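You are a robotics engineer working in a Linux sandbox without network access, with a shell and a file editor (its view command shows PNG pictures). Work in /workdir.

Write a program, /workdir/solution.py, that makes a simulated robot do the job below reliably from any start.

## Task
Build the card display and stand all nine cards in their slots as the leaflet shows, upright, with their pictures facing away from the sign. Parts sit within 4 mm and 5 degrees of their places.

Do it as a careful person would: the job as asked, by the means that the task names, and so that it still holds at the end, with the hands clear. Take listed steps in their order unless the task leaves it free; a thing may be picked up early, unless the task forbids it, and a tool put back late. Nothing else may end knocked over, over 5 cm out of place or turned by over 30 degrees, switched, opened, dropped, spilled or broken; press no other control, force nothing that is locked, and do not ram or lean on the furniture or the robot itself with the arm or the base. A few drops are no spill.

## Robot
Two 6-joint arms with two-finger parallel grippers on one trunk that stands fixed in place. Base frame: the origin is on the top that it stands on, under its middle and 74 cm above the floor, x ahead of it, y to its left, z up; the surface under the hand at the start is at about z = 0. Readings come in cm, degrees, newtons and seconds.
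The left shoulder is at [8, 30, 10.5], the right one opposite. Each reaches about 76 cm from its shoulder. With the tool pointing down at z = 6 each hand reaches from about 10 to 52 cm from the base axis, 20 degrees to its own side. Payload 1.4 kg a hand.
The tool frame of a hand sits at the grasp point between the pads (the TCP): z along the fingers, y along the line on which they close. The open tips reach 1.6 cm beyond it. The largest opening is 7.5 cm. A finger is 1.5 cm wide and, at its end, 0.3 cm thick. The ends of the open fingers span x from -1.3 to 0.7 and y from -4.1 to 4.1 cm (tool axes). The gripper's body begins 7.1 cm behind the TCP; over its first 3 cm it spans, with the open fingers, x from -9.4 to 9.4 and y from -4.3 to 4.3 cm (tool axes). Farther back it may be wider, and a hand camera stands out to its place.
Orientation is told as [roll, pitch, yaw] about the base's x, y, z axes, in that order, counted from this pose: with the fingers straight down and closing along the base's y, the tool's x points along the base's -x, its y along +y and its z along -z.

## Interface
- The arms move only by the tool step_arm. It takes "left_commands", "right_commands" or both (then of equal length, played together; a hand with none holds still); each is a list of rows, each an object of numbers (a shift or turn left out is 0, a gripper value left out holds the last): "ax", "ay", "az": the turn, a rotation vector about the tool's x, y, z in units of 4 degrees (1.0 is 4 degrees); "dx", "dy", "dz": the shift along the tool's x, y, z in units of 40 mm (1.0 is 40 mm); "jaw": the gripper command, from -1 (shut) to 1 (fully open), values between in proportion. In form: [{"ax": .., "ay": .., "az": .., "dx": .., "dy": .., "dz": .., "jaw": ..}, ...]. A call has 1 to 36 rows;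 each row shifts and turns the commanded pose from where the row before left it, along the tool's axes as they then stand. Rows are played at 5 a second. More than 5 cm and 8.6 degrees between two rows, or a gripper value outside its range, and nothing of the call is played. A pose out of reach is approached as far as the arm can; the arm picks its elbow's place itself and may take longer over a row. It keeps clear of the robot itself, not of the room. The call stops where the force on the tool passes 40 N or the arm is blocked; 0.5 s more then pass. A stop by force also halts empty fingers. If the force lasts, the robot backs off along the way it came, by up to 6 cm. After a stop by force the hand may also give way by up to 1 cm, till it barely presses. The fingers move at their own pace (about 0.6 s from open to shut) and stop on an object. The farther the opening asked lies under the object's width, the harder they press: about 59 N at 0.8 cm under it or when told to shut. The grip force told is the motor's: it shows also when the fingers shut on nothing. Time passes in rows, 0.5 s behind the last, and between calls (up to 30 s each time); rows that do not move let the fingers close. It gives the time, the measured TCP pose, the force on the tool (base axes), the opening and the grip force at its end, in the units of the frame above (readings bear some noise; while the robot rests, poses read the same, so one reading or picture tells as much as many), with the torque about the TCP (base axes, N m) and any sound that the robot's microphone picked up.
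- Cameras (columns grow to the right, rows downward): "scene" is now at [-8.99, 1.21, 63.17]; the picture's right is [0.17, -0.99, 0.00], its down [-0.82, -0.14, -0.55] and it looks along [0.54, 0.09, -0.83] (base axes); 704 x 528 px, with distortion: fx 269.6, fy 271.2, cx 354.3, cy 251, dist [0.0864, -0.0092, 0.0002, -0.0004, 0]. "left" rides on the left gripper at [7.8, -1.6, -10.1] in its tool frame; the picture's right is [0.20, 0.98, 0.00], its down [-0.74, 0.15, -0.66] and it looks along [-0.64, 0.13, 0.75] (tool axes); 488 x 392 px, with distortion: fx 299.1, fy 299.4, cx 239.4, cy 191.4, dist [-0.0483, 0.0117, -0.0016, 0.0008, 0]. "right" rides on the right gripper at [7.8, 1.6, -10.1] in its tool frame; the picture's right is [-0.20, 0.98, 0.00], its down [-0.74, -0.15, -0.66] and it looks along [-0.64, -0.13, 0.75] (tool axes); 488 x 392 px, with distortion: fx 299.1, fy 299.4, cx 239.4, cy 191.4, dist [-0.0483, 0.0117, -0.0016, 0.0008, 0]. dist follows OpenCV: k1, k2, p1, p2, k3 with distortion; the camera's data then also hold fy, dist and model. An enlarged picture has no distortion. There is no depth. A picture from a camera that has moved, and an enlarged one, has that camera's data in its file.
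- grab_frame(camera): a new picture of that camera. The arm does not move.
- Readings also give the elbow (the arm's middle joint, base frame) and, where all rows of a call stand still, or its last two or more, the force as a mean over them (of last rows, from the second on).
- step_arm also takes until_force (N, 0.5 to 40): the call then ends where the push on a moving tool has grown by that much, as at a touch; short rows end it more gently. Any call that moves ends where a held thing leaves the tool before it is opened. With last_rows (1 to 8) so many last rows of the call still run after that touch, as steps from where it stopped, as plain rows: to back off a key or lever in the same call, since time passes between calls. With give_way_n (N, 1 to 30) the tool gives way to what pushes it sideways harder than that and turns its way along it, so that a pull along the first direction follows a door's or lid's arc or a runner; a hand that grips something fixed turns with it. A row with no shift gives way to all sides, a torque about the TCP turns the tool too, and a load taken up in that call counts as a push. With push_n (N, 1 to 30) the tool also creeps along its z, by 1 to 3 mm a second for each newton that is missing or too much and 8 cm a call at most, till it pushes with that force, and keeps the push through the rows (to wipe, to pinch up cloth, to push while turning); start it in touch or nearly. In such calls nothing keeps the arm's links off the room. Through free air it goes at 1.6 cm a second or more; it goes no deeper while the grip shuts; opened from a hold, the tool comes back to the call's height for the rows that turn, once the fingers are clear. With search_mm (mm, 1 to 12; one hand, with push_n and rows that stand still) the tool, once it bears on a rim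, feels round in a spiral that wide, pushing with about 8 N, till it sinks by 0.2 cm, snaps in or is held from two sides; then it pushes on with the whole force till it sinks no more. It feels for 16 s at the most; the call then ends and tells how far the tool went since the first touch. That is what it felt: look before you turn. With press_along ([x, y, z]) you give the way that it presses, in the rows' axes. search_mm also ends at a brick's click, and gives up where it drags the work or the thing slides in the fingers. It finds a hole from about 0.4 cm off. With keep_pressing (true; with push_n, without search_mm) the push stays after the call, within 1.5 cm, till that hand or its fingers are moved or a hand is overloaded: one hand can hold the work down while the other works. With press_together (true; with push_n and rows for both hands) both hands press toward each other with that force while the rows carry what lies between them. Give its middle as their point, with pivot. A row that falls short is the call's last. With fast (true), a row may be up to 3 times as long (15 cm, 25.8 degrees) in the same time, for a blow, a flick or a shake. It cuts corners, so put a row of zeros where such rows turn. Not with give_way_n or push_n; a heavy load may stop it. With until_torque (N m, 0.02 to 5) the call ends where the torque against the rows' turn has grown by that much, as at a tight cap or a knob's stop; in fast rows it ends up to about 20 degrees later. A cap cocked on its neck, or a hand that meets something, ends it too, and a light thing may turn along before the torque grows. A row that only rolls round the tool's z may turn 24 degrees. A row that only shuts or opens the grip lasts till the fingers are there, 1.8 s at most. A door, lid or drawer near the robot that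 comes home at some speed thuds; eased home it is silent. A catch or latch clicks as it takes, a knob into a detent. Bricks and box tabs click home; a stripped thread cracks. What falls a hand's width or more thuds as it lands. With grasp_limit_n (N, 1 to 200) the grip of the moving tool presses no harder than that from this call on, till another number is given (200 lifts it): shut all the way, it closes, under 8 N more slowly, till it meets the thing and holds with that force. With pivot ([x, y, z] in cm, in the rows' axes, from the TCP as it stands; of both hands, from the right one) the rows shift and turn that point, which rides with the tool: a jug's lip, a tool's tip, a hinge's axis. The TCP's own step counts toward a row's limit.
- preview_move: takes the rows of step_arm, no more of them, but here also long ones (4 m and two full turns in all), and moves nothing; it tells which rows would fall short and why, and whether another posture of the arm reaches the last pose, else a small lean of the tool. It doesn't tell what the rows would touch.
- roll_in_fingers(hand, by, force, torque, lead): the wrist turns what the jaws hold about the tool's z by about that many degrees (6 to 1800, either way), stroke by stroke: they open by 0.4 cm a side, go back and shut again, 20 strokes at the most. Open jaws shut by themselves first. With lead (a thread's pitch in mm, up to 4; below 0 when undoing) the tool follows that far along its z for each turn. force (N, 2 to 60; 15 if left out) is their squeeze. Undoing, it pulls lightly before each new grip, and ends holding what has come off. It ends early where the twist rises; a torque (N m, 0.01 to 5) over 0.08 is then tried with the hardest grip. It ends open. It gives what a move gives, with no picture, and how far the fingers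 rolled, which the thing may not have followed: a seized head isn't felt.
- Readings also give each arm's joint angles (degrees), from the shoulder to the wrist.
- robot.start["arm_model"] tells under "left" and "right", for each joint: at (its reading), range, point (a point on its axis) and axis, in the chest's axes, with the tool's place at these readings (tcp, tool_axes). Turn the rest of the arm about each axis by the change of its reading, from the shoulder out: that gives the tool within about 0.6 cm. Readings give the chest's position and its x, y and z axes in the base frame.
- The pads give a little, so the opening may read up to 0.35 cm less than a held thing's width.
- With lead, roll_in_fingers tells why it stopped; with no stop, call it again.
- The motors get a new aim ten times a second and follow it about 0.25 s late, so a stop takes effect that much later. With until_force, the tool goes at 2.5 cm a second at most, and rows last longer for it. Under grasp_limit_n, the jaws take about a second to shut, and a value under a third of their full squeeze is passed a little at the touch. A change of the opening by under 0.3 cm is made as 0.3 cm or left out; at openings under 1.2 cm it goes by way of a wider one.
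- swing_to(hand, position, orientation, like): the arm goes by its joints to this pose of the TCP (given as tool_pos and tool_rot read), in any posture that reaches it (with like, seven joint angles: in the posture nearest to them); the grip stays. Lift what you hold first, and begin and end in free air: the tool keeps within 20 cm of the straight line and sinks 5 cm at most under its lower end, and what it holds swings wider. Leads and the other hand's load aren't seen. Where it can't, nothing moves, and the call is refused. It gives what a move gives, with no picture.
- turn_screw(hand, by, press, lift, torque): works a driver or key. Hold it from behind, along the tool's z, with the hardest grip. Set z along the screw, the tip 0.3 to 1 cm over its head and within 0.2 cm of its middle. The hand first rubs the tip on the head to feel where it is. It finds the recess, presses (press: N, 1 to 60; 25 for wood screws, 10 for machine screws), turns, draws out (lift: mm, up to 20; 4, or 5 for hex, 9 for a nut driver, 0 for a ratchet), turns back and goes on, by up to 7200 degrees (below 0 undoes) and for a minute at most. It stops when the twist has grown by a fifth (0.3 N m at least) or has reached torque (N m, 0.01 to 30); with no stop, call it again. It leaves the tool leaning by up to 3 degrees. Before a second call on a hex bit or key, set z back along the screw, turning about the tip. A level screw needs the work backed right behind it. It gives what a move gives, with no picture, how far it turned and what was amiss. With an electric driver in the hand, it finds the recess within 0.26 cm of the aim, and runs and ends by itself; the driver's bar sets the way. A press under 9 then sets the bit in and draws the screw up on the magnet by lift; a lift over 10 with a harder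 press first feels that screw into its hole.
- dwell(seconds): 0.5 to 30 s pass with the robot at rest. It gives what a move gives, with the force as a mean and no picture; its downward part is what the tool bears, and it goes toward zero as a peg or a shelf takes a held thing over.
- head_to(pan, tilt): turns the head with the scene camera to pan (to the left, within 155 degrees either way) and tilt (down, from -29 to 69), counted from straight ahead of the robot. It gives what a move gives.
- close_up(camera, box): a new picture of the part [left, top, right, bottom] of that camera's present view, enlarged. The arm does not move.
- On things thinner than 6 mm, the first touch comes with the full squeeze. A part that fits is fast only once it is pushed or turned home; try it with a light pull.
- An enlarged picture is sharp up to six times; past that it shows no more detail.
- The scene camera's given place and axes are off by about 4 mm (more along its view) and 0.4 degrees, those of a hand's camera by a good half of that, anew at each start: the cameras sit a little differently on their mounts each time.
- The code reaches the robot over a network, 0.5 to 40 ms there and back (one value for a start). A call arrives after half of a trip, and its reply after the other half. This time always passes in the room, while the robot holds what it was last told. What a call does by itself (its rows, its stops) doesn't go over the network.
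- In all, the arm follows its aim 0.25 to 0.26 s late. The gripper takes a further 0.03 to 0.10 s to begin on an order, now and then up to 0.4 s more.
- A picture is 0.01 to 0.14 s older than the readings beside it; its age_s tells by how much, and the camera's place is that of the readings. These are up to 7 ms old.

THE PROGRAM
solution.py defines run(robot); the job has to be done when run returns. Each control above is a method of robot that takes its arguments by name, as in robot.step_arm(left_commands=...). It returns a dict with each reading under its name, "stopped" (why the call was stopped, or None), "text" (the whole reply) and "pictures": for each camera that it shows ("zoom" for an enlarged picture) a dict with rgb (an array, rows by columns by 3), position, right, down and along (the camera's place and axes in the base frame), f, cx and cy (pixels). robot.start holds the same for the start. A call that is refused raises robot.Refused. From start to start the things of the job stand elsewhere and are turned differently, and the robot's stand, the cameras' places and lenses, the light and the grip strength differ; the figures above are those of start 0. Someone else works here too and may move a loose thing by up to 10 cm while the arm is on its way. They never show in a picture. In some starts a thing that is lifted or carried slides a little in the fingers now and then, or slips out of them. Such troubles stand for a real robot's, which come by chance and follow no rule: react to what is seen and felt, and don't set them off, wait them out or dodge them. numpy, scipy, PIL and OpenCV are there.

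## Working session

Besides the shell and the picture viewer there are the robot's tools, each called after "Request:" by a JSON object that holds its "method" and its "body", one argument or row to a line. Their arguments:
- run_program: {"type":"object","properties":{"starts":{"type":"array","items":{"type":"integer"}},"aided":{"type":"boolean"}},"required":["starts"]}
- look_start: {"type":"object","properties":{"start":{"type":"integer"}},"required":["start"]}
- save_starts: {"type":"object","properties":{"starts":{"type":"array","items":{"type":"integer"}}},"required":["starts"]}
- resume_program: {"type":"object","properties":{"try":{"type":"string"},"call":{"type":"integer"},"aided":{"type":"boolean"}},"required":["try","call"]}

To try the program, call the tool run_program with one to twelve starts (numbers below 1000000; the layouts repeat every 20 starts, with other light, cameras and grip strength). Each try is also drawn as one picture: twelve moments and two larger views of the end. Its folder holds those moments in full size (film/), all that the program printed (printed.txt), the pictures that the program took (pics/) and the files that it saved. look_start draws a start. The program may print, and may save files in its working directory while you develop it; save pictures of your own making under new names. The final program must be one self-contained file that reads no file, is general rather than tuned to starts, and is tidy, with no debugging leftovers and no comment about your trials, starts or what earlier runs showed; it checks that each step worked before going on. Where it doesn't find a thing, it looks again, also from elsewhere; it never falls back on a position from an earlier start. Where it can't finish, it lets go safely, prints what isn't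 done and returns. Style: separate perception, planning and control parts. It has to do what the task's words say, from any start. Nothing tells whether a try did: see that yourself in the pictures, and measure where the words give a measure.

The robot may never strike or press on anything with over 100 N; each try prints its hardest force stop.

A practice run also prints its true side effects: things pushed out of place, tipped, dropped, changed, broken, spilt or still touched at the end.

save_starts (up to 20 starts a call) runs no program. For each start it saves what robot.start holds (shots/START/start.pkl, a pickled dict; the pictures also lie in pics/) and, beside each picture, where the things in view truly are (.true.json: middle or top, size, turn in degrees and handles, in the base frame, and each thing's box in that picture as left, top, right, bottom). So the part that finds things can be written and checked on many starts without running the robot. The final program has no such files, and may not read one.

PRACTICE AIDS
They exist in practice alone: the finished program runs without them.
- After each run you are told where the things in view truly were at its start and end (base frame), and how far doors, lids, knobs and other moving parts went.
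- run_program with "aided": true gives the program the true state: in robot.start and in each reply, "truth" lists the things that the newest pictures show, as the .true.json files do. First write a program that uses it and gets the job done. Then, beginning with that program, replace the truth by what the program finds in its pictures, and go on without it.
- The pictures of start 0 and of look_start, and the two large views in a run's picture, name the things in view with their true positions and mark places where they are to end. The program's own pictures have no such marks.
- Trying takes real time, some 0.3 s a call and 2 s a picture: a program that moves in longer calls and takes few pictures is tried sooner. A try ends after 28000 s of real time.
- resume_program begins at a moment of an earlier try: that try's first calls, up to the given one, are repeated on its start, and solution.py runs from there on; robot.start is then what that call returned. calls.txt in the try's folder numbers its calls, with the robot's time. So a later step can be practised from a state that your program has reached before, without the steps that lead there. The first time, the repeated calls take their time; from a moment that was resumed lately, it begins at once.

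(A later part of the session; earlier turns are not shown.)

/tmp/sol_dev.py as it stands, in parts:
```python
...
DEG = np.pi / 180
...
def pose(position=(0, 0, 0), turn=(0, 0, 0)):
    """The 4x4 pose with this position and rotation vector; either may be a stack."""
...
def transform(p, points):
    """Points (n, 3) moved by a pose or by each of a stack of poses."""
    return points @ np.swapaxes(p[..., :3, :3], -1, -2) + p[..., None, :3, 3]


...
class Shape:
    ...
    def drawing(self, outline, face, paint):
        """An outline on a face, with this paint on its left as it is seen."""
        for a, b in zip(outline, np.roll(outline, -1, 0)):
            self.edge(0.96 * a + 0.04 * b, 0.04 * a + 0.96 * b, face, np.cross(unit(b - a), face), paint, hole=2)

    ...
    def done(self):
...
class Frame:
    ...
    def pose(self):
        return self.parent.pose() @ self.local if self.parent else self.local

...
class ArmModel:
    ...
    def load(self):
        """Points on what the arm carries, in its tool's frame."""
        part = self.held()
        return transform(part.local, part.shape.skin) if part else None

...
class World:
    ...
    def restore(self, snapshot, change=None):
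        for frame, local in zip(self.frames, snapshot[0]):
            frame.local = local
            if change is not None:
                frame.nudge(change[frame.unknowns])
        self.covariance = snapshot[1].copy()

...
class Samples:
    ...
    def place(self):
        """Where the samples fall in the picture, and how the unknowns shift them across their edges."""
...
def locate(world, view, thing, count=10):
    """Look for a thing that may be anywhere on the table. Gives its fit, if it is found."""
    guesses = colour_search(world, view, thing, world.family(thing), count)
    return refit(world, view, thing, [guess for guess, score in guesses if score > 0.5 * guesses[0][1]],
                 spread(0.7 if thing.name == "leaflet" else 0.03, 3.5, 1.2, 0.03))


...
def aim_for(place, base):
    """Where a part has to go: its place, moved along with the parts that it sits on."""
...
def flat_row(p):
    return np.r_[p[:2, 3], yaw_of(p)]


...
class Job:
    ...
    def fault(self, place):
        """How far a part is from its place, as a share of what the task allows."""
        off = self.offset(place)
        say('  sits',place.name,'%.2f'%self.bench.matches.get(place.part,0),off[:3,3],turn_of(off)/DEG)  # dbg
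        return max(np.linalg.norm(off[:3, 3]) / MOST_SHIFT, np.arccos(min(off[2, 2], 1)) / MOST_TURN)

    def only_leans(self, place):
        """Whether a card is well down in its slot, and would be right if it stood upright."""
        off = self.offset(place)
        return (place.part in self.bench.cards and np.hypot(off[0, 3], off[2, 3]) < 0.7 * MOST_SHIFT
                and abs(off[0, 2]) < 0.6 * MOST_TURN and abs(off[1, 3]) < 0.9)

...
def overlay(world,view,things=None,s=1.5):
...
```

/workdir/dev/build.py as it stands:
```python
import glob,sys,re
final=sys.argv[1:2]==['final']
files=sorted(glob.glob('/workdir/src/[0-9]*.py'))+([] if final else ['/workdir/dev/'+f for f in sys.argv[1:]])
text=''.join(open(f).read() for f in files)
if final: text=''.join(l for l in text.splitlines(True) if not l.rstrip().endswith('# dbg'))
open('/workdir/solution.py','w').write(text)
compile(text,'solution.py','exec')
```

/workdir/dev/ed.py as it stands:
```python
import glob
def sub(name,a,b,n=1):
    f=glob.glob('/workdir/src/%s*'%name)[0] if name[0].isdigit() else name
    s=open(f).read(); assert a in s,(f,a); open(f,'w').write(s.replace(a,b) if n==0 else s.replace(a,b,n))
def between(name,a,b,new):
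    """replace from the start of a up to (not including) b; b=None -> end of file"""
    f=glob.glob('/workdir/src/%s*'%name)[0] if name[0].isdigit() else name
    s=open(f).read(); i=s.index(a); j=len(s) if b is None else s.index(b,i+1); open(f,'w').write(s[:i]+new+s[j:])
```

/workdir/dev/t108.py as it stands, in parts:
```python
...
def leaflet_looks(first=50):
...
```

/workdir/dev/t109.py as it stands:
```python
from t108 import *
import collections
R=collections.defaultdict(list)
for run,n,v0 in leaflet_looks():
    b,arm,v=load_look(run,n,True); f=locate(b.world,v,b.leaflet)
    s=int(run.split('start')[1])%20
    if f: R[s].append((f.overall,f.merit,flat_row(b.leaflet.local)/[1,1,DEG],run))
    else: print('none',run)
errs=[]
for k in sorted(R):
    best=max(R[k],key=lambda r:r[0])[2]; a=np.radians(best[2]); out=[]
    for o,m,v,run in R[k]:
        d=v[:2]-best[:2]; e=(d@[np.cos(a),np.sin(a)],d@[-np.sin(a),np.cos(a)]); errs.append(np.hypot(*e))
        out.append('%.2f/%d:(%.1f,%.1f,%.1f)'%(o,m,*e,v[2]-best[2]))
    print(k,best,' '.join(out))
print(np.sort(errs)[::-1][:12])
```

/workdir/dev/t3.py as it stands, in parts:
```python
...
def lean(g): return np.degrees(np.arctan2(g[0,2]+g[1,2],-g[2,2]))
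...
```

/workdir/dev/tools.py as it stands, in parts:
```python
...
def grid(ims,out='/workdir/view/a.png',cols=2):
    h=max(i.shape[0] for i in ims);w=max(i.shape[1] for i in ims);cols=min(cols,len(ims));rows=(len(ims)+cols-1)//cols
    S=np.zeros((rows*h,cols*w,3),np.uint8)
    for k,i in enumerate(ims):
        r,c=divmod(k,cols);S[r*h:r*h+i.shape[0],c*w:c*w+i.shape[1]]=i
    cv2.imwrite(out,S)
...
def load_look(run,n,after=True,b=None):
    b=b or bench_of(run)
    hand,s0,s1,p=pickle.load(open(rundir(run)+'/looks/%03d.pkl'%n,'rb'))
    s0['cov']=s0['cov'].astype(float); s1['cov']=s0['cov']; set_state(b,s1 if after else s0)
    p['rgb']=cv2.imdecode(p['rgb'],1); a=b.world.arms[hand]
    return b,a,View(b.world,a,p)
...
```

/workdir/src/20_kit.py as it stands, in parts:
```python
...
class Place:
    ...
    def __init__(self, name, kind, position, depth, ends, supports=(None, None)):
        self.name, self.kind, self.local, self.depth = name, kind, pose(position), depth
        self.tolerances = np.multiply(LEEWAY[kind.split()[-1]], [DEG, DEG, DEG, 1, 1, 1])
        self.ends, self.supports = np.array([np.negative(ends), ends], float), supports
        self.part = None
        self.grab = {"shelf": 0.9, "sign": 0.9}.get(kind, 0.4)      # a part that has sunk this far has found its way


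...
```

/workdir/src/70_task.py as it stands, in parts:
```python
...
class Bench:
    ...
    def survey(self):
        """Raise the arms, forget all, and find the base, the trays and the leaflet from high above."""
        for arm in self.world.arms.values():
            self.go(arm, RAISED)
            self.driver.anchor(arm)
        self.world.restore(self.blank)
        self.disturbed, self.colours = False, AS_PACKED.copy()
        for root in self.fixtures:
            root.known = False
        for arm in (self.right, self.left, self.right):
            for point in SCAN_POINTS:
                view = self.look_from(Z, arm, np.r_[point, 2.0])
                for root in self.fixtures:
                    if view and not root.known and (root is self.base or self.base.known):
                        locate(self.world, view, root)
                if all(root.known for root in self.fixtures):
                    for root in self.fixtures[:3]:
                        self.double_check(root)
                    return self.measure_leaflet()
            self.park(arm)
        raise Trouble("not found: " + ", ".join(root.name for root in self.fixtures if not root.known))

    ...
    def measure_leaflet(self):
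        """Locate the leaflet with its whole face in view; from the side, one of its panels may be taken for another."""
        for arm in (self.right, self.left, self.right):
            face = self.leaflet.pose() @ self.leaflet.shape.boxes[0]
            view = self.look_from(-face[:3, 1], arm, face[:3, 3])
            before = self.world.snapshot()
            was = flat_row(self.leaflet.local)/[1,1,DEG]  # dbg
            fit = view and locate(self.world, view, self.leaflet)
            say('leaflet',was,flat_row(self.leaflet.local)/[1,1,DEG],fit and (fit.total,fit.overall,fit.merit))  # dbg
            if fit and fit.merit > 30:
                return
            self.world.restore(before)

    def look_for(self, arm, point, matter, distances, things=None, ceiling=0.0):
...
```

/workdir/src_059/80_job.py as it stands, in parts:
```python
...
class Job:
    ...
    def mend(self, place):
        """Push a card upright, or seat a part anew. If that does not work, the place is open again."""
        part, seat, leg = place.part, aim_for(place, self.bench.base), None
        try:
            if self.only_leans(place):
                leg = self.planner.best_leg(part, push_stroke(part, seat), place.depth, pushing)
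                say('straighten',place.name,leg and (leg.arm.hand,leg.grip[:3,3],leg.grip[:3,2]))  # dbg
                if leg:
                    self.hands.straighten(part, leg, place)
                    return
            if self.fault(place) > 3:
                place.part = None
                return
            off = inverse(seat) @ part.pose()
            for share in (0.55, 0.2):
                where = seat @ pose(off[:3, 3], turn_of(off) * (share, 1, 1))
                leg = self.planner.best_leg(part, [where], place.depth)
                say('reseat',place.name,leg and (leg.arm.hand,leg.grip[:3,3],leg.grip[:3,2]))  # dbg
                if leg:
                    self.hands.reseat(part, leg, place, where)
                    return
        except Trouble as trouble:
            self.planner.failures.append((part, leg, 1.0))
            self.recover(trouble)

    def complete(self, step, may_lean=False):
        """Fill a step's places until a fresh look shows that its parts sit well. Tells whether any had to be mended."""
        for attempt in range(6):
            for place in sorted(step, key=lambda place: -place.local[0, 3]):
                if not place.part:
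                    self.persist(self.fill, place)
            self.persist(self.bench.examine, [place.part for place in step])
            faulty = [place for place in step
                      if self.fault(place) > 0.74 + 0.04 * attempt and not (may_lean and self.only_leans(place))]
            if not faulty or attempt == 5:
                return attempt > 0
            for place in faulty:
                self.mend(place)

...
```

View /workdir/view/a.png

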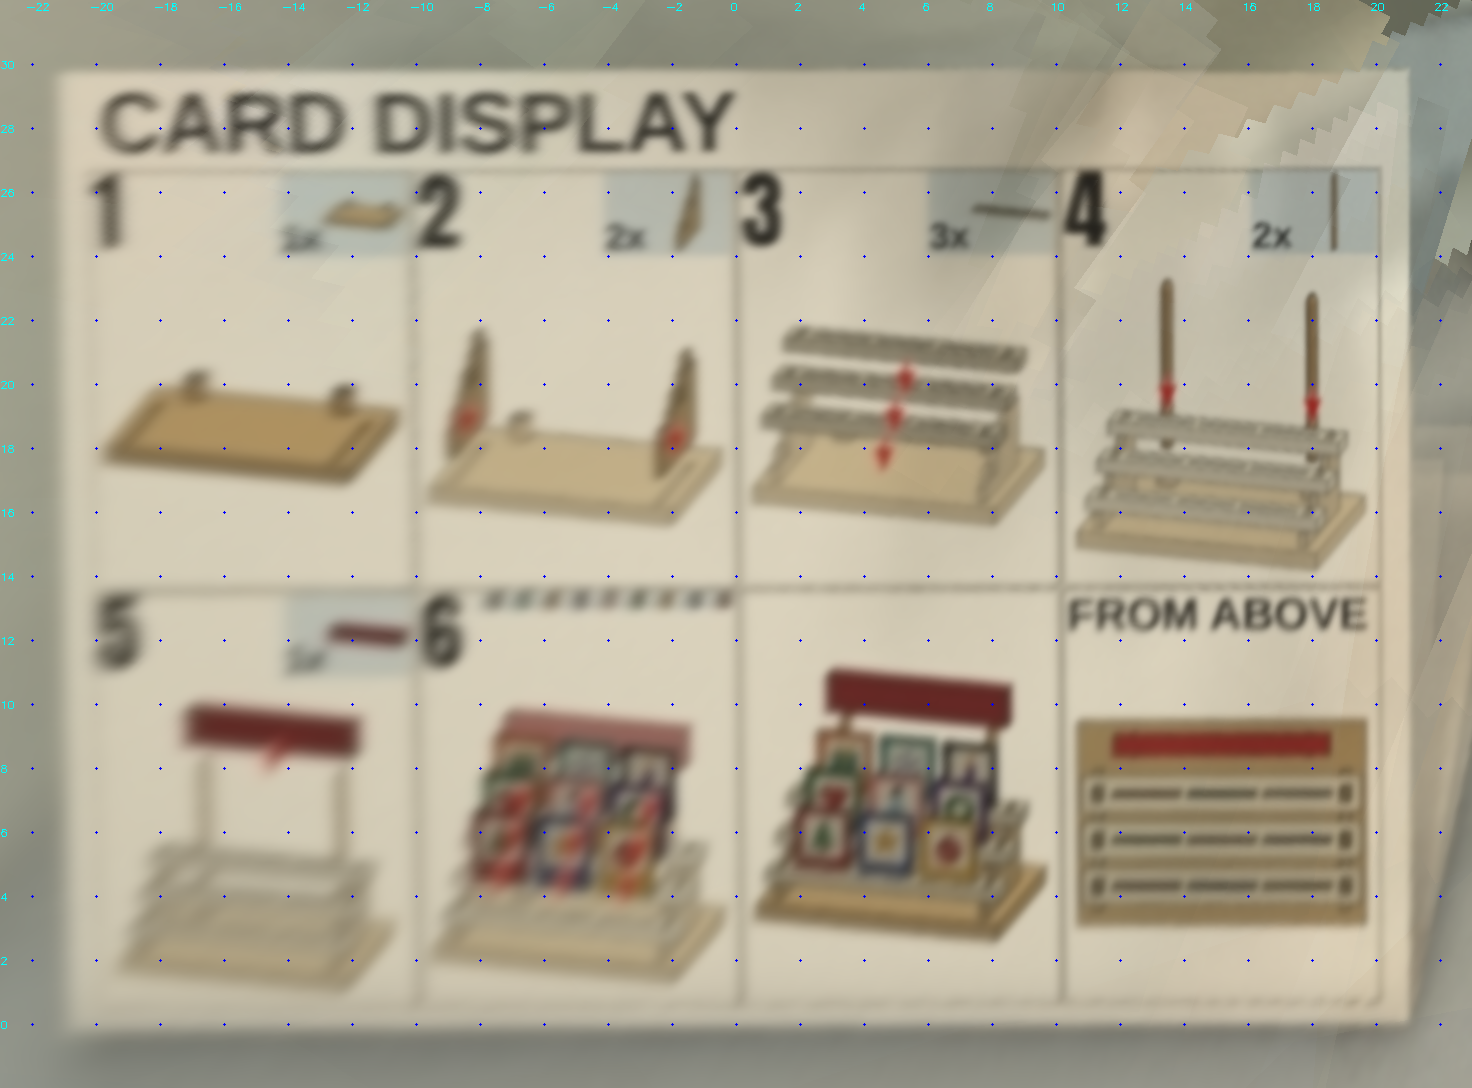

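```bash
cd /workdir/dev; cp -r ../src ../src_061; cat > e16.py <<'EOF'
from ed import *
between('20','    for paint, outline in (("ink", [(-17.1, 8.75)','    return shape.done()\n\n\n# How far','''    slanted = [("ink", [(-17.2, 8.75), (-11.85, 8.35), (-11.7, 9.6), (-17.1, 10.0)]),
               ("ink", [(2.8, 9.75), (8.55, 9.3), (8.65, 10.65), (2.85, 11.1)]),
               ("wood", [(-19.8, 17.6), (-12.2, 16.85), (-10.5, 19.2), (-18.0, 19.9)])]
    upright = [(paint, [(x0, z0), (x1, z0), (x1, z1), (x0, z1)]) for paint, x0, z0, x1, z1 in (
        ("wood", 10.65, 3.1, 19.7, 9.55), ("ink", 11.8, 8.4, 18.55, 9.15),
        ("ink", 13.23, 20.2, 13.67, 23.25), ("ink", 17.8, 19.8, 18.22, 22.85))]
    for paint, outline in slanted + upright:
        shape.drawing(transform(lean, np.array([(x, 0, z) for x, z in outline])), -lean[:3, 1], paint)
''')
EOF
python3 e16.py; time python3 t109.py
```

```text
0 [ 47.54 -45.97 129.23] 0.87/99:(0.0,0.0,0.0) 0.78/60:(1.3,0.2,-2.6) 0.82/81:(-0.2,-0.1,0.0)
1 [ 54.96 -47.44 128.36] 0.97/127:(0.0,0.0,0.0) 0.76/34:(-0.9,0.2,-0.2) 0.92/101:(-0.3,0.1,-0.3)
2 [ 41.26 -39.81 145.01] 0.92/71:(1.2,-0.3,-2.3) 0.94/102:(0.0,0.0,0.0) 0.69/24:(0.4,0.2,0.5)
3 [ 49.55 -46.32 143.21] 0.93/100:(0.0,0.0,0.0) 0.87/89:(0.2,-0.0,0.4)
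4 [ 51.14 -49.86 140.09] 0.84/85:(0.0,0.0,0.0)
5 [ 44.17 -43.68 141.29] 0.84/80:(-0.4,0.2,0.3) 0.94/115:(0.0,0.0,0.0)
6 [ 53.84 -49.15 140.9 ] 0.90/92:(0.0,0.0,0.0) 0.88/96:(-0.2,0.1,-0.1)
7 [ 49.35 -41.76 132.47] 0.83/86:(-0.1,-0.1,0.2) 0.85/82:(0.0,0.0,0.0)
8 [ 49.83 -44.69 125.1 ] 0.76/62:(-0.1,-0.3,0.1) 0.86/69:(0.0,0.0,0.0)
9 [ 47.31 -45.43 135.25] 0.63/28:(0.0,0.0,0.0)
10 [ 49.92 -49.36 125.4 ] 0.86/84:(0.0,0.0,0.0)
11 [ 47.52 -51.24 125.28] 0.79/87:(0.0,0.0,0.0)
12 [ 52.9  -48.86 121.73] 0.90/91:(0.0,0.0,0.0) 0.88/112:(0.1,-0.1,0.1) 0.90/111:(0.1,-0.2,0.1)
13 [ 53.67 -47.38 132.02] 0.97/128:(0.0,0.0,0.0) 0.82/63:(-0.4,-0.2,0.6)
14 [ 54.93 -49.56 138.49] 0.82/78:(-0.3,0.1,0.2) 0.90/108:(0.0,0.0,0.0)
15 [ 51.28 -46.57 136.18] 0.86/77:(-0.2,0.1,0.1) 0.91/90:(0.0,0.0,0.0)
16 [ 53.64 -43.87 136.17] 0.89/95:(-0.0,-0.1,0.3) 0.96/118:(0.0,0.0,0.0) 0.86/78:(-0.5,0.0,0.5)
17 [ 53.36 -46.57 135.43] 0.96/109:(0.0,0.0,0.0) 0.88/84:(-0.2,0.2,-0.4) 0.85/80:(-0.3,0.4,-0.4)
18 [ 52.16 -51.5  129.82] 0.95/94:(0.0,0.0,0.0) 0.80/58:(-0.4,0.2,0.5) 0.69/53:(-0.6,0.1,0.0)
19 [ 50.16 -50.22 119.78] 0.88/93:(0.0,0.0,0.0) 0.87/91:(0.2,-0.1,0.1) 0.81/79:(-0.2,0.1,-0.1)
[1.37 1.28 0.89 0.58 0.49 0.48 0.47 0.47 0.46 0.43 0.34 0.32]
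real	0m22.765s
user	0m39.128s
sys	0m0.515s
```

```bash
cd /workdir/dev; cat > t110.py <<'EOF'
from t108 import *
ims=[]
for run,n,v0 in leaflet_looks():
    s=int(run.split('start')[1])%20
    if s in (0,2,9):
        b,arm,v=load_look(run,n,True); f=locate(b.world,v,b.leaflet)
        print(run,n,flat_row(b.leaflet.local)/[1,1,DEG],'%.2f'%f.overall,'base',flat_row(b.base.local)/[1,1,DEG],'green',flat_row(b.green_tray.local)/[1,1,DEG], b.leaflet.local[2])
        if f.overall<0.8 or run.endswith('start82'): ims.append(overlay(b.world,v,[b.leaflet],1.5))
grid(ims[:4],cols=2)
EOF
python3 t110.py
```

```text
050_start80 39 [ 47.54 -45.97 129.23] 0.87 base [  45.87   -7.12 -122.71] green [  71.34  -32.87 -127.01] [0.01 0.01 1.   0.06]
050_start82 50 [ 40.4  -38.86 142.67] 0.92 base [ 42.29 -10.3  138.87] green [  69.53  -30.88 -140.3 ] [ 0.   -0.    1.    0.08]
051_start100 43 [ 46.5  -45.08 126.64] 0.78 base [  45.81   -7.04 -122.53] green [  71.33  -32.71 -126.91] [ 0.02 -0.    1.    0.05]
051_start102 46 [ 41.26 -39.81 145.01] 0.94 base [ 42.32 -10.29 138.76] green [  69.57  -30.88 -140.27] [ 0.01 -0.01  1.    0.  ]
051_start109 47 [ 47.31 -45.43 135.25] 0.63 base [47.01 -6.68 58.3 ] green [  69.8   -32.39 -142.79] [-0.01  0.    1.    0.05]
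061_start140 46 [ 47.72 -46.03 129.27] 0.82 base [  45.73   -7.11 -122.62] green [  71.19  -32.83 -127.  ] [-0.   -0.    1.    0.06]
061_start142 43 [ 40.83 -39.74 145.53] 0.69 base [ 42.32 -10.25 138.93] green [  69.6   -30.82 -140.25] [-0.02  0.    1.    0.04]
```

View /workdir/view/a.png

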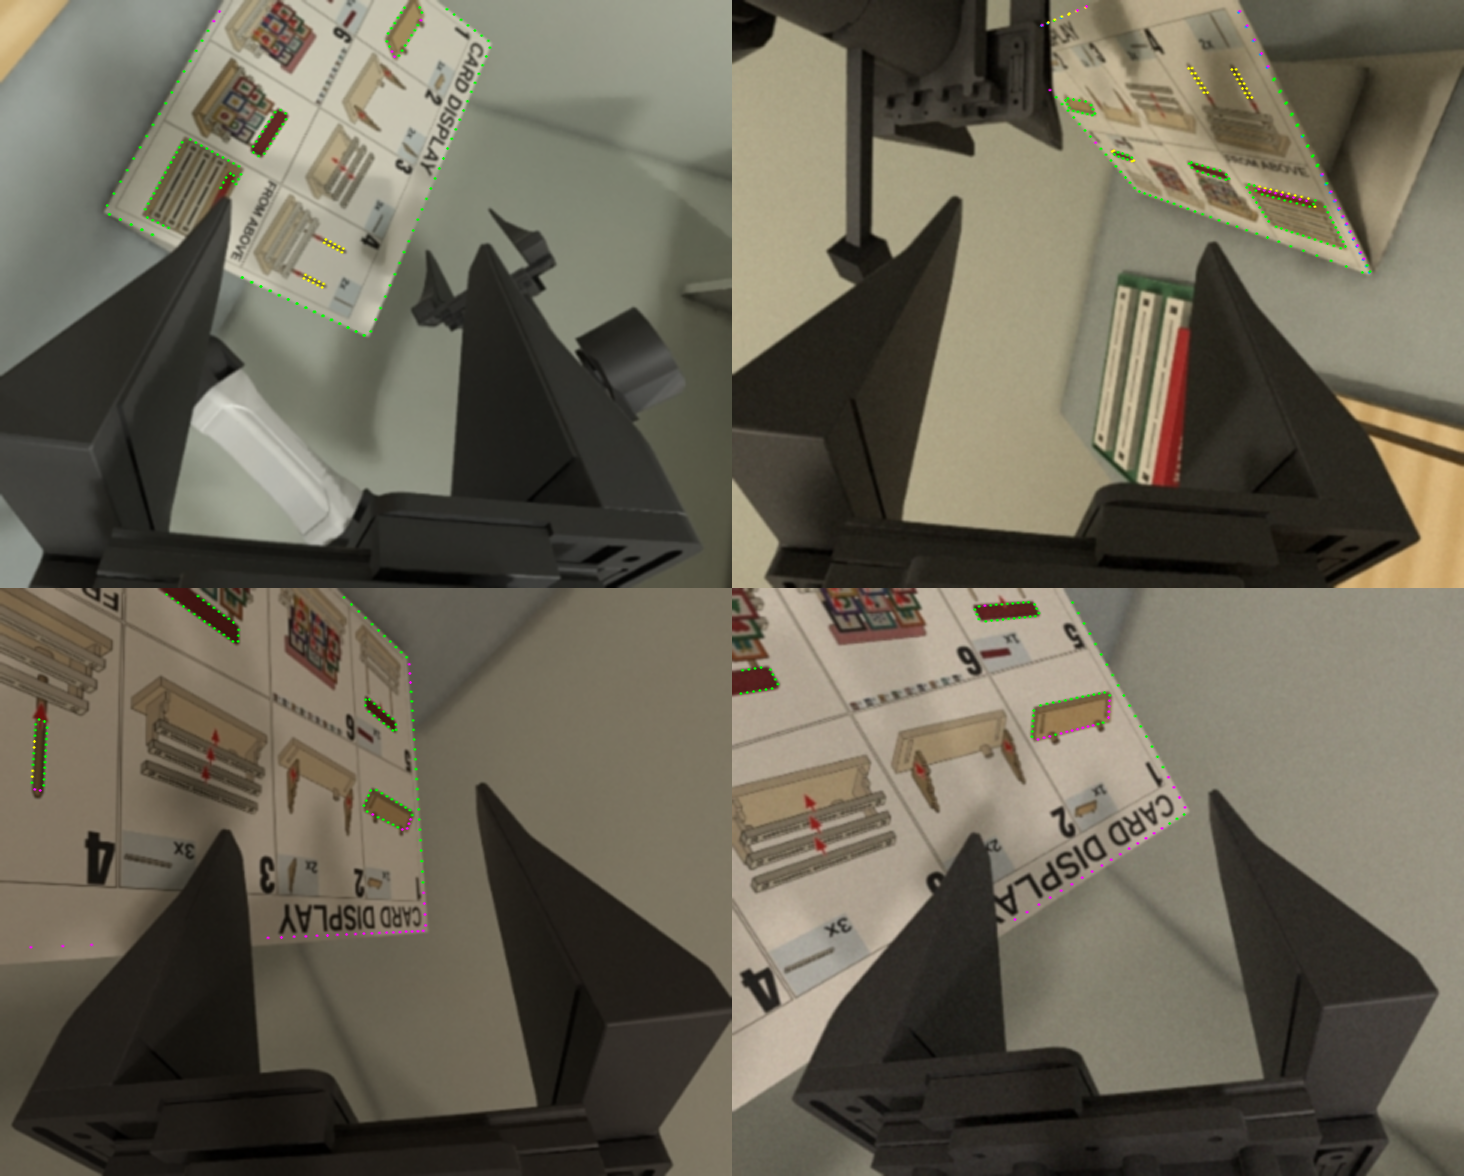

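```bash
cd /workdir/dev; cat > e17.py <<'EOF'
from ed import *
sub('20','("ink", 13.23, 20.2, 13.67, 23.25), ("ink", 17.8, 19.8, 18.22, 22.85)','("wood", 13.23, 20.2, 13.67, 23.25), ("wood", 17.8, 19.8, 18.22, 22.85)')
sub('70','''        for arm in (self.right, self.left, self.right):
            face = self.leaflet.pose()''','''        best = 25
        for arm in (self.right, self.left, self.right):
            face = self.leaflet.pose()''')
sub('70','''            if fit and fit.merit > 30:
                return
            self.world.restore(before)
''','''            if fit and fit.merit > best:
                best = fit.merit
            else:
                self.world.restore(before)
            if best > 55:
                return
''')
sub('20','''        self.part = None
        self.grab''','''        self.part, self.mends = None, 0
        self.grab''')
sub('80','''        part, seat, leg = place.part, aim_for(place, self.bench.base), None
''','''        part, seat, leg = place.part, aim_for(place, self.bench.base), None
        place.mends += 1
''')
sub('80','''            faulty = [place for place in step
                      if self.fault(place) > 0.74 + 0.04 * attempt and not (may_lean and self.only_leans(place))]
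''','''            faulty = [place for place in step if self.fault(place) > min(0.74 + 0.04 * place.mends, 0.9)
                      and not (may_lean and self.only_leans(place))]
''')
EOF
python3 e17.py; python3 t109.py | tail -22
```

```text
0 [ 47.53 -45.96 129.22] 0.88/101:(0.0,0.0,0.0) 0.82/66:(1.3,0.2,-2.6) 0.85/88:(-0.1,-0.1,0.0)
1 [ 54.96 -47.44 128.36] 0.98/130:(0.0,0.0,0.0) 0.81/39:(-0.7,0.2,-0.2) 0.92/101:(-0.3,0.1,-0.3)
2 [ 40.4  -38.86 142.67] 0.95/77:(0.0,0.0,0.0) 0.95/105:(-1.3,0.2,2.3) 0.69/24:(-0.9,0.4,2.9)
3 [ 49.55 -46.32 143.21] 0.93/100:(0.0,0.0,0.0) 0.87/89:(0.2,-0.0,0.4)
4 [ 51.13 -49.84 140.1 ] 0.90/98:(0.0,0.0,0.0)
5 [ 44.17 -43.68 141.28] 0.86/84:(-0.4,0.2,0.3) 0.95/118:(0.0,0.0,0.0)
6 [ 53.85 -49.22 140.84] 0.90/92:(0.1,-0.0,0.1) 0.94/109:(0.0,0.0,0.0)
7 [ 49.3  -41.73 132.48] 0.85/89:(-0.1,-0.1,0.2) 0.91/94:(0.0,0.0,0.0)
8 [ 49.84 -44.69 125.11] 0.80/70:(-0.1,-0.3,0.1) 0.88/71:(0.0,0.0,0.0)
9 [ 47.62 -45.72 135.45] 0.71/35:(0.0,0.0,0.0)
10 [ 49.91 -49.34 125.39] 0.88/88:(0.0,0.0,0.0)
11 [ 47.51 -51.22 125.27] 0.79/86:(0.0,0.0,0.0)
12 [ 52.89 -48.84 121.75] 0.96/103:(0.0,0.0,0.0) 0.93/123:(0.1,-0.1,0.1) 0.94/122:(0.1,-0.2,0.1)
13 [ 53.67 -47.37 132.01] 0.98/131:(0.0,0.0,0.0) 0.90/75:(-0.0,-0.2,0.6)
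14 [ 54.92 -49.55 138.48] 0.92/98:(-0.1,0.1,0.1) 0.95/118:(0.0,0.0,0.0)
15 [ 51.3  -46.59 136.2 ] 0.92/87:(-0.0,0.1,0.0) 0.94/97:(0.0,0.0,0.0)
16 [ 53.63 -43.86 136.17] 0.91/99:(0.0,-0.1,0.2) 0.98/122:(0.0,0.0,0.0) 0.90/85:(-0.5,0.0,0.5)
17 [ 53.36 -46.57 135.43] 0.96/109:(0.0,0.0,0.0) 0.88/84:(-0.2,0.2,-0.4) 0.87/84:(-0.3,0.3,-0.3)
18 [ 52.16 -51.49 129.82] 0.97/98:(0.0,0.0,0.0) 0.85/66:(-0.4,0.2,0.5) 0.94/109:(-0.1,0.2,-0.3)
19 [ 50.14 -50.19 119.78] 0.94/106:(0.0,0.0,0.0) 0.91/102:(0.2,-0.1,0.1) 0.84/85:(-0.3,0.1,-0.0)
[1.33 1.28 0.97 0.77 0.51 0.49 0.48 0.45 0.3  0.29 0.28 0.25]
```

```bash
cd /workdir; ls runs/050_start82 runs/051_start100; grep -n "^leaflet" runs/050_start82/log.txt runs/051_start102/log.txt runs/061_start142/log.txt runs/051_start100/log.txt runs/050_start80/log.txt runs/061_start140/log.txt; python3 - <<'EOF'
import json,glob
for f in glob.glob('shots/2/**/*.true.json',recursive=True)[:3]:
    d=json.load(open(f)); d=d if isinstance(d,list) else d.get('things',d)
    print(f,[t.get('name') for t in d])
EOF
```

```text
runs/050_start82:
calls.txt
cp_fill1022.pkl
cp_fill173.pkl
cp_fill273.pkl
cp_fill307.pkl
cp_fill347.pkl
cp_fill411.pkl
cp_fill456.pkl
cp_fill501.pkl
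cp_fill575.pkl
cp_fill623.pkl
cp_fill665.pkl
cp_fill704.pkl
cp_fill773.pkl
cp_fill823.pkl
cp_fill874.pkl
cp_fill937.pkl
cp_fill978.pkl
cp_get_to_know71.pkl
cp_hand_over200.pkl
cp_hand_over535.pkl
cp_hand_over553.pkl
cp_hand_over798.pkl
cp_hand_over849.pkl
cp_mend1050.pkl
cp_mend1064.pkl
cp_mend1088.pkl
cp_mend1102.pkl
cp_mend1124.pkl
cp_mend1150.pkl
cp_set_base134.pkl
cp_take145.pkl
cp_take182.pkl
cp_take287.pkl
cp_take326.pkl
cp_take391.pkl
cp_take424.pkl
cp_take466.pkl
cp_take519.pkl
cp_take589.pkl
cp_take634.pkl
cp_take678.pkl
cp_take720.pkl
cp_take782.pkl
cp_take833.pkl
cp_take892.pkl
cp_take948.pkl
cp_take991.pkl
film
film.png
log.txt
looks
pics
plays.pkl
printed.txt
solution.py
start.pkl

runs/051_start100:
calls.txt
cp_fill1011.pkl
cp_fill1076.pkl
cp_fill1115.pkl
cp_fill276.pkl
cp_fill379.pkl
cp_fill438.pkl
cp_fill483.pkl
cp_fill538.pkl
cp_fill572.pkl
cp_fill623.pkl
cp_fill694.pkl
cp_fill739.pkl
cp_fill780.pkl
cp_fill815.pkl
cp_fill859.pkl
cp_fill905.pkl
cp_fill967.pkl
cp_get_to_know67.pkl
cp_hand_over245.pkl
cp_hand_over304.pkl
cp_hand_over653.pkl
cp_hand_over668.pkl
cp_hand_over883.pkl
cp_hand_over933.pkl
cp_mend1134.pkl
cp_mend1148.pkl
cp_mend1168.pkl
cp_mend1182.pkl
cp_mend1204.pkl
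cp_mend1219.pkl
cp_set_base219.pkl
cp_take1024.pkl
cp_take1087.pkl
cp_take227.pkl
cp_take285.pkl
cp_take414.pkl
cp_take461.pkl
cp_take508.pkl
cp_take549.pkl
cp_take583.pkl
cp_take640.pkl
cp_take710.pkl
cp_take749.pkl
cp_take792.pkl
cp_take834.pkl
cp_take867.pkl
cp_take913.pkl
cp_take982.pkl
film
film.png
log.txt
looks
pics
plays.pkl
printed.txt
solution.py
start.pkl
runs/050_start82/log.txt:16:leaflet [ 40.9  -39.55 144.82] [ 40.52 -39.24 144.64] (np.float64(101.0), np.float64(0.9108910891089109), np.float64(46.550000000000004))
runs/050_start82/log.txt:26:leaflet [ 40.37 -39.3  144.74] [ 40.37 -39.3  144.74] None
runs/050_start82/log.txt:28:leaflet [ 40.37 -39.3  144.74] [ 40.35 -38.83 142.67] (np.float64(118.0), np.float64(0.9322033898305084), np.float64(56.89999999999999))
runs/050_start82/log.txt:299:leaflet stroke 231 [5.3 2.7 3.  3.3 1.8 4.6 1.6 2.3 3.7 1.6 3.8 1.7] [-0.51  0.28 -0.81]
runs/050_start82/log.txt:314:leaflet [ 38.81 -40.94 151.11] [ 38.81 -40.94 151.11] None
runs/050_start82/log.txt:316:leaflet [ 38.8  -40.94 151.1 ] [ 38.42 -41.89 150.46] (np.float64(106.0), np.float64(0.7728001419103371), np.float64(34.21681504249573))
runs/051_start102/log.txt:13:leaflet [ 40.94 -39.76 145.19] [ 40.94 -39.76 145.19] None
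runs/051_start102/log.txt:15:leaflet [ 40.94 -39.76 145.19] [ 40.04 -39.68 142.67] (np.float64(133.0), np.float64(0.9548872180451128), np.float64(67.14999999999999))
runs/051_start102/log.txt:27:leaflet [ 40.04 -39.68 142.67] [ 41.36 -39.98 144.97] (np.float64(81.0), np.float64(0.7946204142989935), np.float64(27.914253558218476))
runs/051_start102/log.txt:29:leaflet [ 40.04 -39.68 142.67] [ 41.25 -39.83 145.04] (np.float64(166.0), np.float64(0.9304258415856993), np.float64(79.75068970322609))
runs/051_start102/log.txt:277:leaflet stroke 207 [5.4 2.6 3.1 3.3 2.  4.8 1.6 2.5 4.1 1.6 3.7 2.1] [-0.56  0.31 -0.77]
runs/051_start102/log.txt:294:leaflet [ 38.98 -40.36 151.74] [ 39.29 -42.22 151.56] (np.float64(117.0), np.float64(0.8348652825842047), np.float64(45.02923806235194))
runs/061_start142/log.txt:13:leaflet [ 40.99 -39.7  145.13] [ 49.54 -45.74 144.56] (np.float64(158.0), np.float64(0.6462452079912152), np.float64(31.006742862612))
runs/061_start142/log.txt:23:leaflet [ 49.56 -45.68 144.63] [ 40.89 -39.75 145.06] (np.float64(97.0), np.float64(0.6594123202808124), np.float64(20.312995067238806))
runs/061_start142/log.txt:24:leaflet [ 49.56 -45.68 144.63] [ 49.56 -45.68 144.63] None
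runs/061_start142/log.txt:26:leaflet [ 49.56 -45.68 144.63] [ 40.87 -39.79 145.39] (np.float64(72.0), np.float64(0.7280147069444259), np.float64(20.017058899998666))
runs/051_start100/log.txt:13:leaflet [ 47.92 -45.99 129.41] [ 47.56 -46.03 129.39] (np.float64(134.0), np.float64(0.7749567371028573), np.float64(43.54420277178288))
runs/051_start100/log.txt:23:leaflet [ 47.73 -46.22 129.46] [ 48.17 -46.8  129.11] (np.float64(155.0), np.float64(0.6372462886475747), np.float64(29.023174740374078))
runs/051_start100/log.txt:25:leaflet [ 47.72 -46.24 129.53] [ 47.08 -47.31 127.21] (np.float64(127.0), np.float64(0.6973754558858909), np.float64(31.416682897508142))
runs/051_start100/log.txt:317:leaflet stroke 156 [5.7 4.3 3.  3.7 1.9 4.4 2.  3.1 4.7 2.  4.3 5.2] [-0.25  0.15 -0.96]
runs/051_start100/log.txt:333:leaflet [ 44.97 -47.47 134.79] [ 44.67 -47.64 136.62] (np.float64(122.0), np.float64(0.6229508196721312), np.float64(21.1))
runs/051_start100/log.txt:335:leaflet [ 44.97 -47.46 134.79] [ 44.95 -47.81 137.51] (np.float64(131.0), np.float64(0.6845730094679894), np.float64(30.729064240306606))
runs/050_start80/log.txt:13:leaflet [ 47.87 -46.16 129.33] [ 47.58 -45.93 129.45] (np.float64(139.0), np.float64(0.7855644055086074), np.float64(46.643452365696426))
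runs/050_start80/log.txt:23:leaflet [ 47.73 -46.13 129.45] [ 47.54 -45.97 129.23] (np.float64(176.0), np.float64(0.8994265085255558), np.float64(79.09906550049783))
runs/050_start80/log.txt:259:leaflet stroke 175 [5.9 4.4 2.3 3.9 1.8 3.8 2.1 2.7 4.1 2.1 4.4 4.7] [-0.3   0.23 -0.93]
runs/050_start80/log.txt:275:leaflet [ 45.18 -46.83 135.83] [ 44.96 -47.25 135.58] (np.float64(152.0), np.float64(0.7105263157894737), np.float64(39.599999999999994))
runs/061_start140/log.txt:16:leaflet [ 47.95 -45.94 129.52] [ 47.54 -45.79 129.34] (np.float64(107.0), np.float64(0.9065866169528426), np.float64(48.85476801395416))
runs/061_start140/log.txt:26:leaflet [ 47.49 -46.06 129.21] [ 47.64 -45.98 129.23] (np.float64(139.0), np.float64(0.8109760821508847), np.float64(50.17567541897297))
runs/061_start140/log.txt:342:leaflet stroke 148 [5.6 4.3 3.  3.6 2.  4.4 1.8 2.5 4.7 1.8 4.6 5.3] [-0.34  0.2  -0.92]
runs/061_start140/log.txt:359:leaflet [ 45.29 -46.89 135.8 ] [ 44.81 -47.13 135.62] (np.float64(188.0), np.float64(0.7712765957446809), np.float64(60.400000000000006))
shots/2/pics/000_scene.true.json ['display base', 'stepped side', 'sign post', 'stepped side', 'sign post', 'display sign', 'card shelf', 'red tree card', 'blue star card', 'yellow bauble card', 'card shelf', 'green heart card', 'pink snowman card', 'purple wreath card', 'card shelf', 'orange gift card']
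shots/2/pics/000_right.true.json ['display base', 'stepped side', 'sign post', 'stepped side', 'sign post', 'display sign', 'card shelf', 'red tree card', 'blue star card', 'yellow bauble card', 'card shelf', 'green heart card', 'pink snowman card', 'purple wreath card', 'card shelf', 'orange gift card']
shots/2/pics/000_left.true.json ['display base', 'stepped side', 'sign post', 'stepped side', 'sign post', 'display sign', 'card shelf', 'red tree card', 'blue star card', 'yellow bauble card', 'card shelf', 'green heart card', 'pink snowman card', 'purple wreath card', 'card shelf', 'orange gift card']
```

```bash
cd /workdir/dev; cat > t111.py <<'EOF'
from tools import *
import re,collections
TR={0:(47.53,-45.96),1:(54.96,-47.44),2:(41.2,-39.8),3:(49.55,-46.32),4:(51.13,-49.84),5:(44.17,-43.68),6:(53.85,-49.22),7:(49.3,-41.73),8:(49.84,-44.69),9:(47.62,-45.72),10:(49.91,-49.34),11:(47.51,-51.22),12:(52.89,-48.84),13:(53.67,-47.37),14:(54.92,-49.55),15:(51.3,-46.59),16:(53.63,-43.86),17:(53.36,-46.57),18:(52.16,-51.49),19:(50.14,-50.19)}
rows=[]
for f in sorted(glob.glob('/workdir/runs/0[56]*_start*/log.txt')):
    run=f.split('/')[-2]; n=None; s=int(run.split('start')[1])%20
    if int(run[:3])<50 or not os.path.exists('/workdir/runs/%s/looks'%run): continue
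    todo=[]; first=True
    for l in open(f):
        m=re.match(r'  \[(\d+)\] look',l)
        if m:
            n=int(m.group(1))
            if first: todo.append((n,'survey'))
        if l.startswith('check '): first=False
        if l.startswith('leaflet stroke') or l.startswith('checkpoint get_to'): break
        if l.startswith('leaflet ['): todo.append((n,'face'))
    for n,kind in todo:
        try: b,arm,v=load_look(run,n,True)
        except Exception as e: continue
        fit=locate(b.world,v,b.leaflet)
        if fit:
            e=np.linalg.norm(b.leaflet.local[:2,3]-TR[s]); rows.append((kind,run,n,arm.hand,fit.merit,fit.overall,e))
        else: rows.append((kind,run,n,arm.hand,0,0,-1))
pickle.dump(rows,open('/tmp/leafrows.pkl','wb'))
for kind in ('survey','face'):
    R=[r for r in rows if r[0]==kind]
    print(kind,len(R),'none',sum(r[6]<0 for r in R),'good',sum(0<=r[6]<3 for r in R),'merits of good',np.percentile([r[4] for r in R if 0<=r[6]<3],[0,10,25,50]).round())
    for r in R:
        if r[6]>=3: print('   ',r[1],r[2],r[3],'%.0f %.2f %.1f'%r[4:])
EOF
time python3 t111.py
```

```text
survey 387 none 318 good 68 merits of good [29. 42. 53. 68.]
    055_start110 420 left 30 0.91 3.1
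face 112 none 1 good 111 merits of good [25. 58. 78. 91.]
real	6m14.704s
user	11m9.890s
sys	0m4.779s
```

```bash
cd /workdir/dev; python3 build.py x_common.py x_a.py
```

```text
(no output)
```

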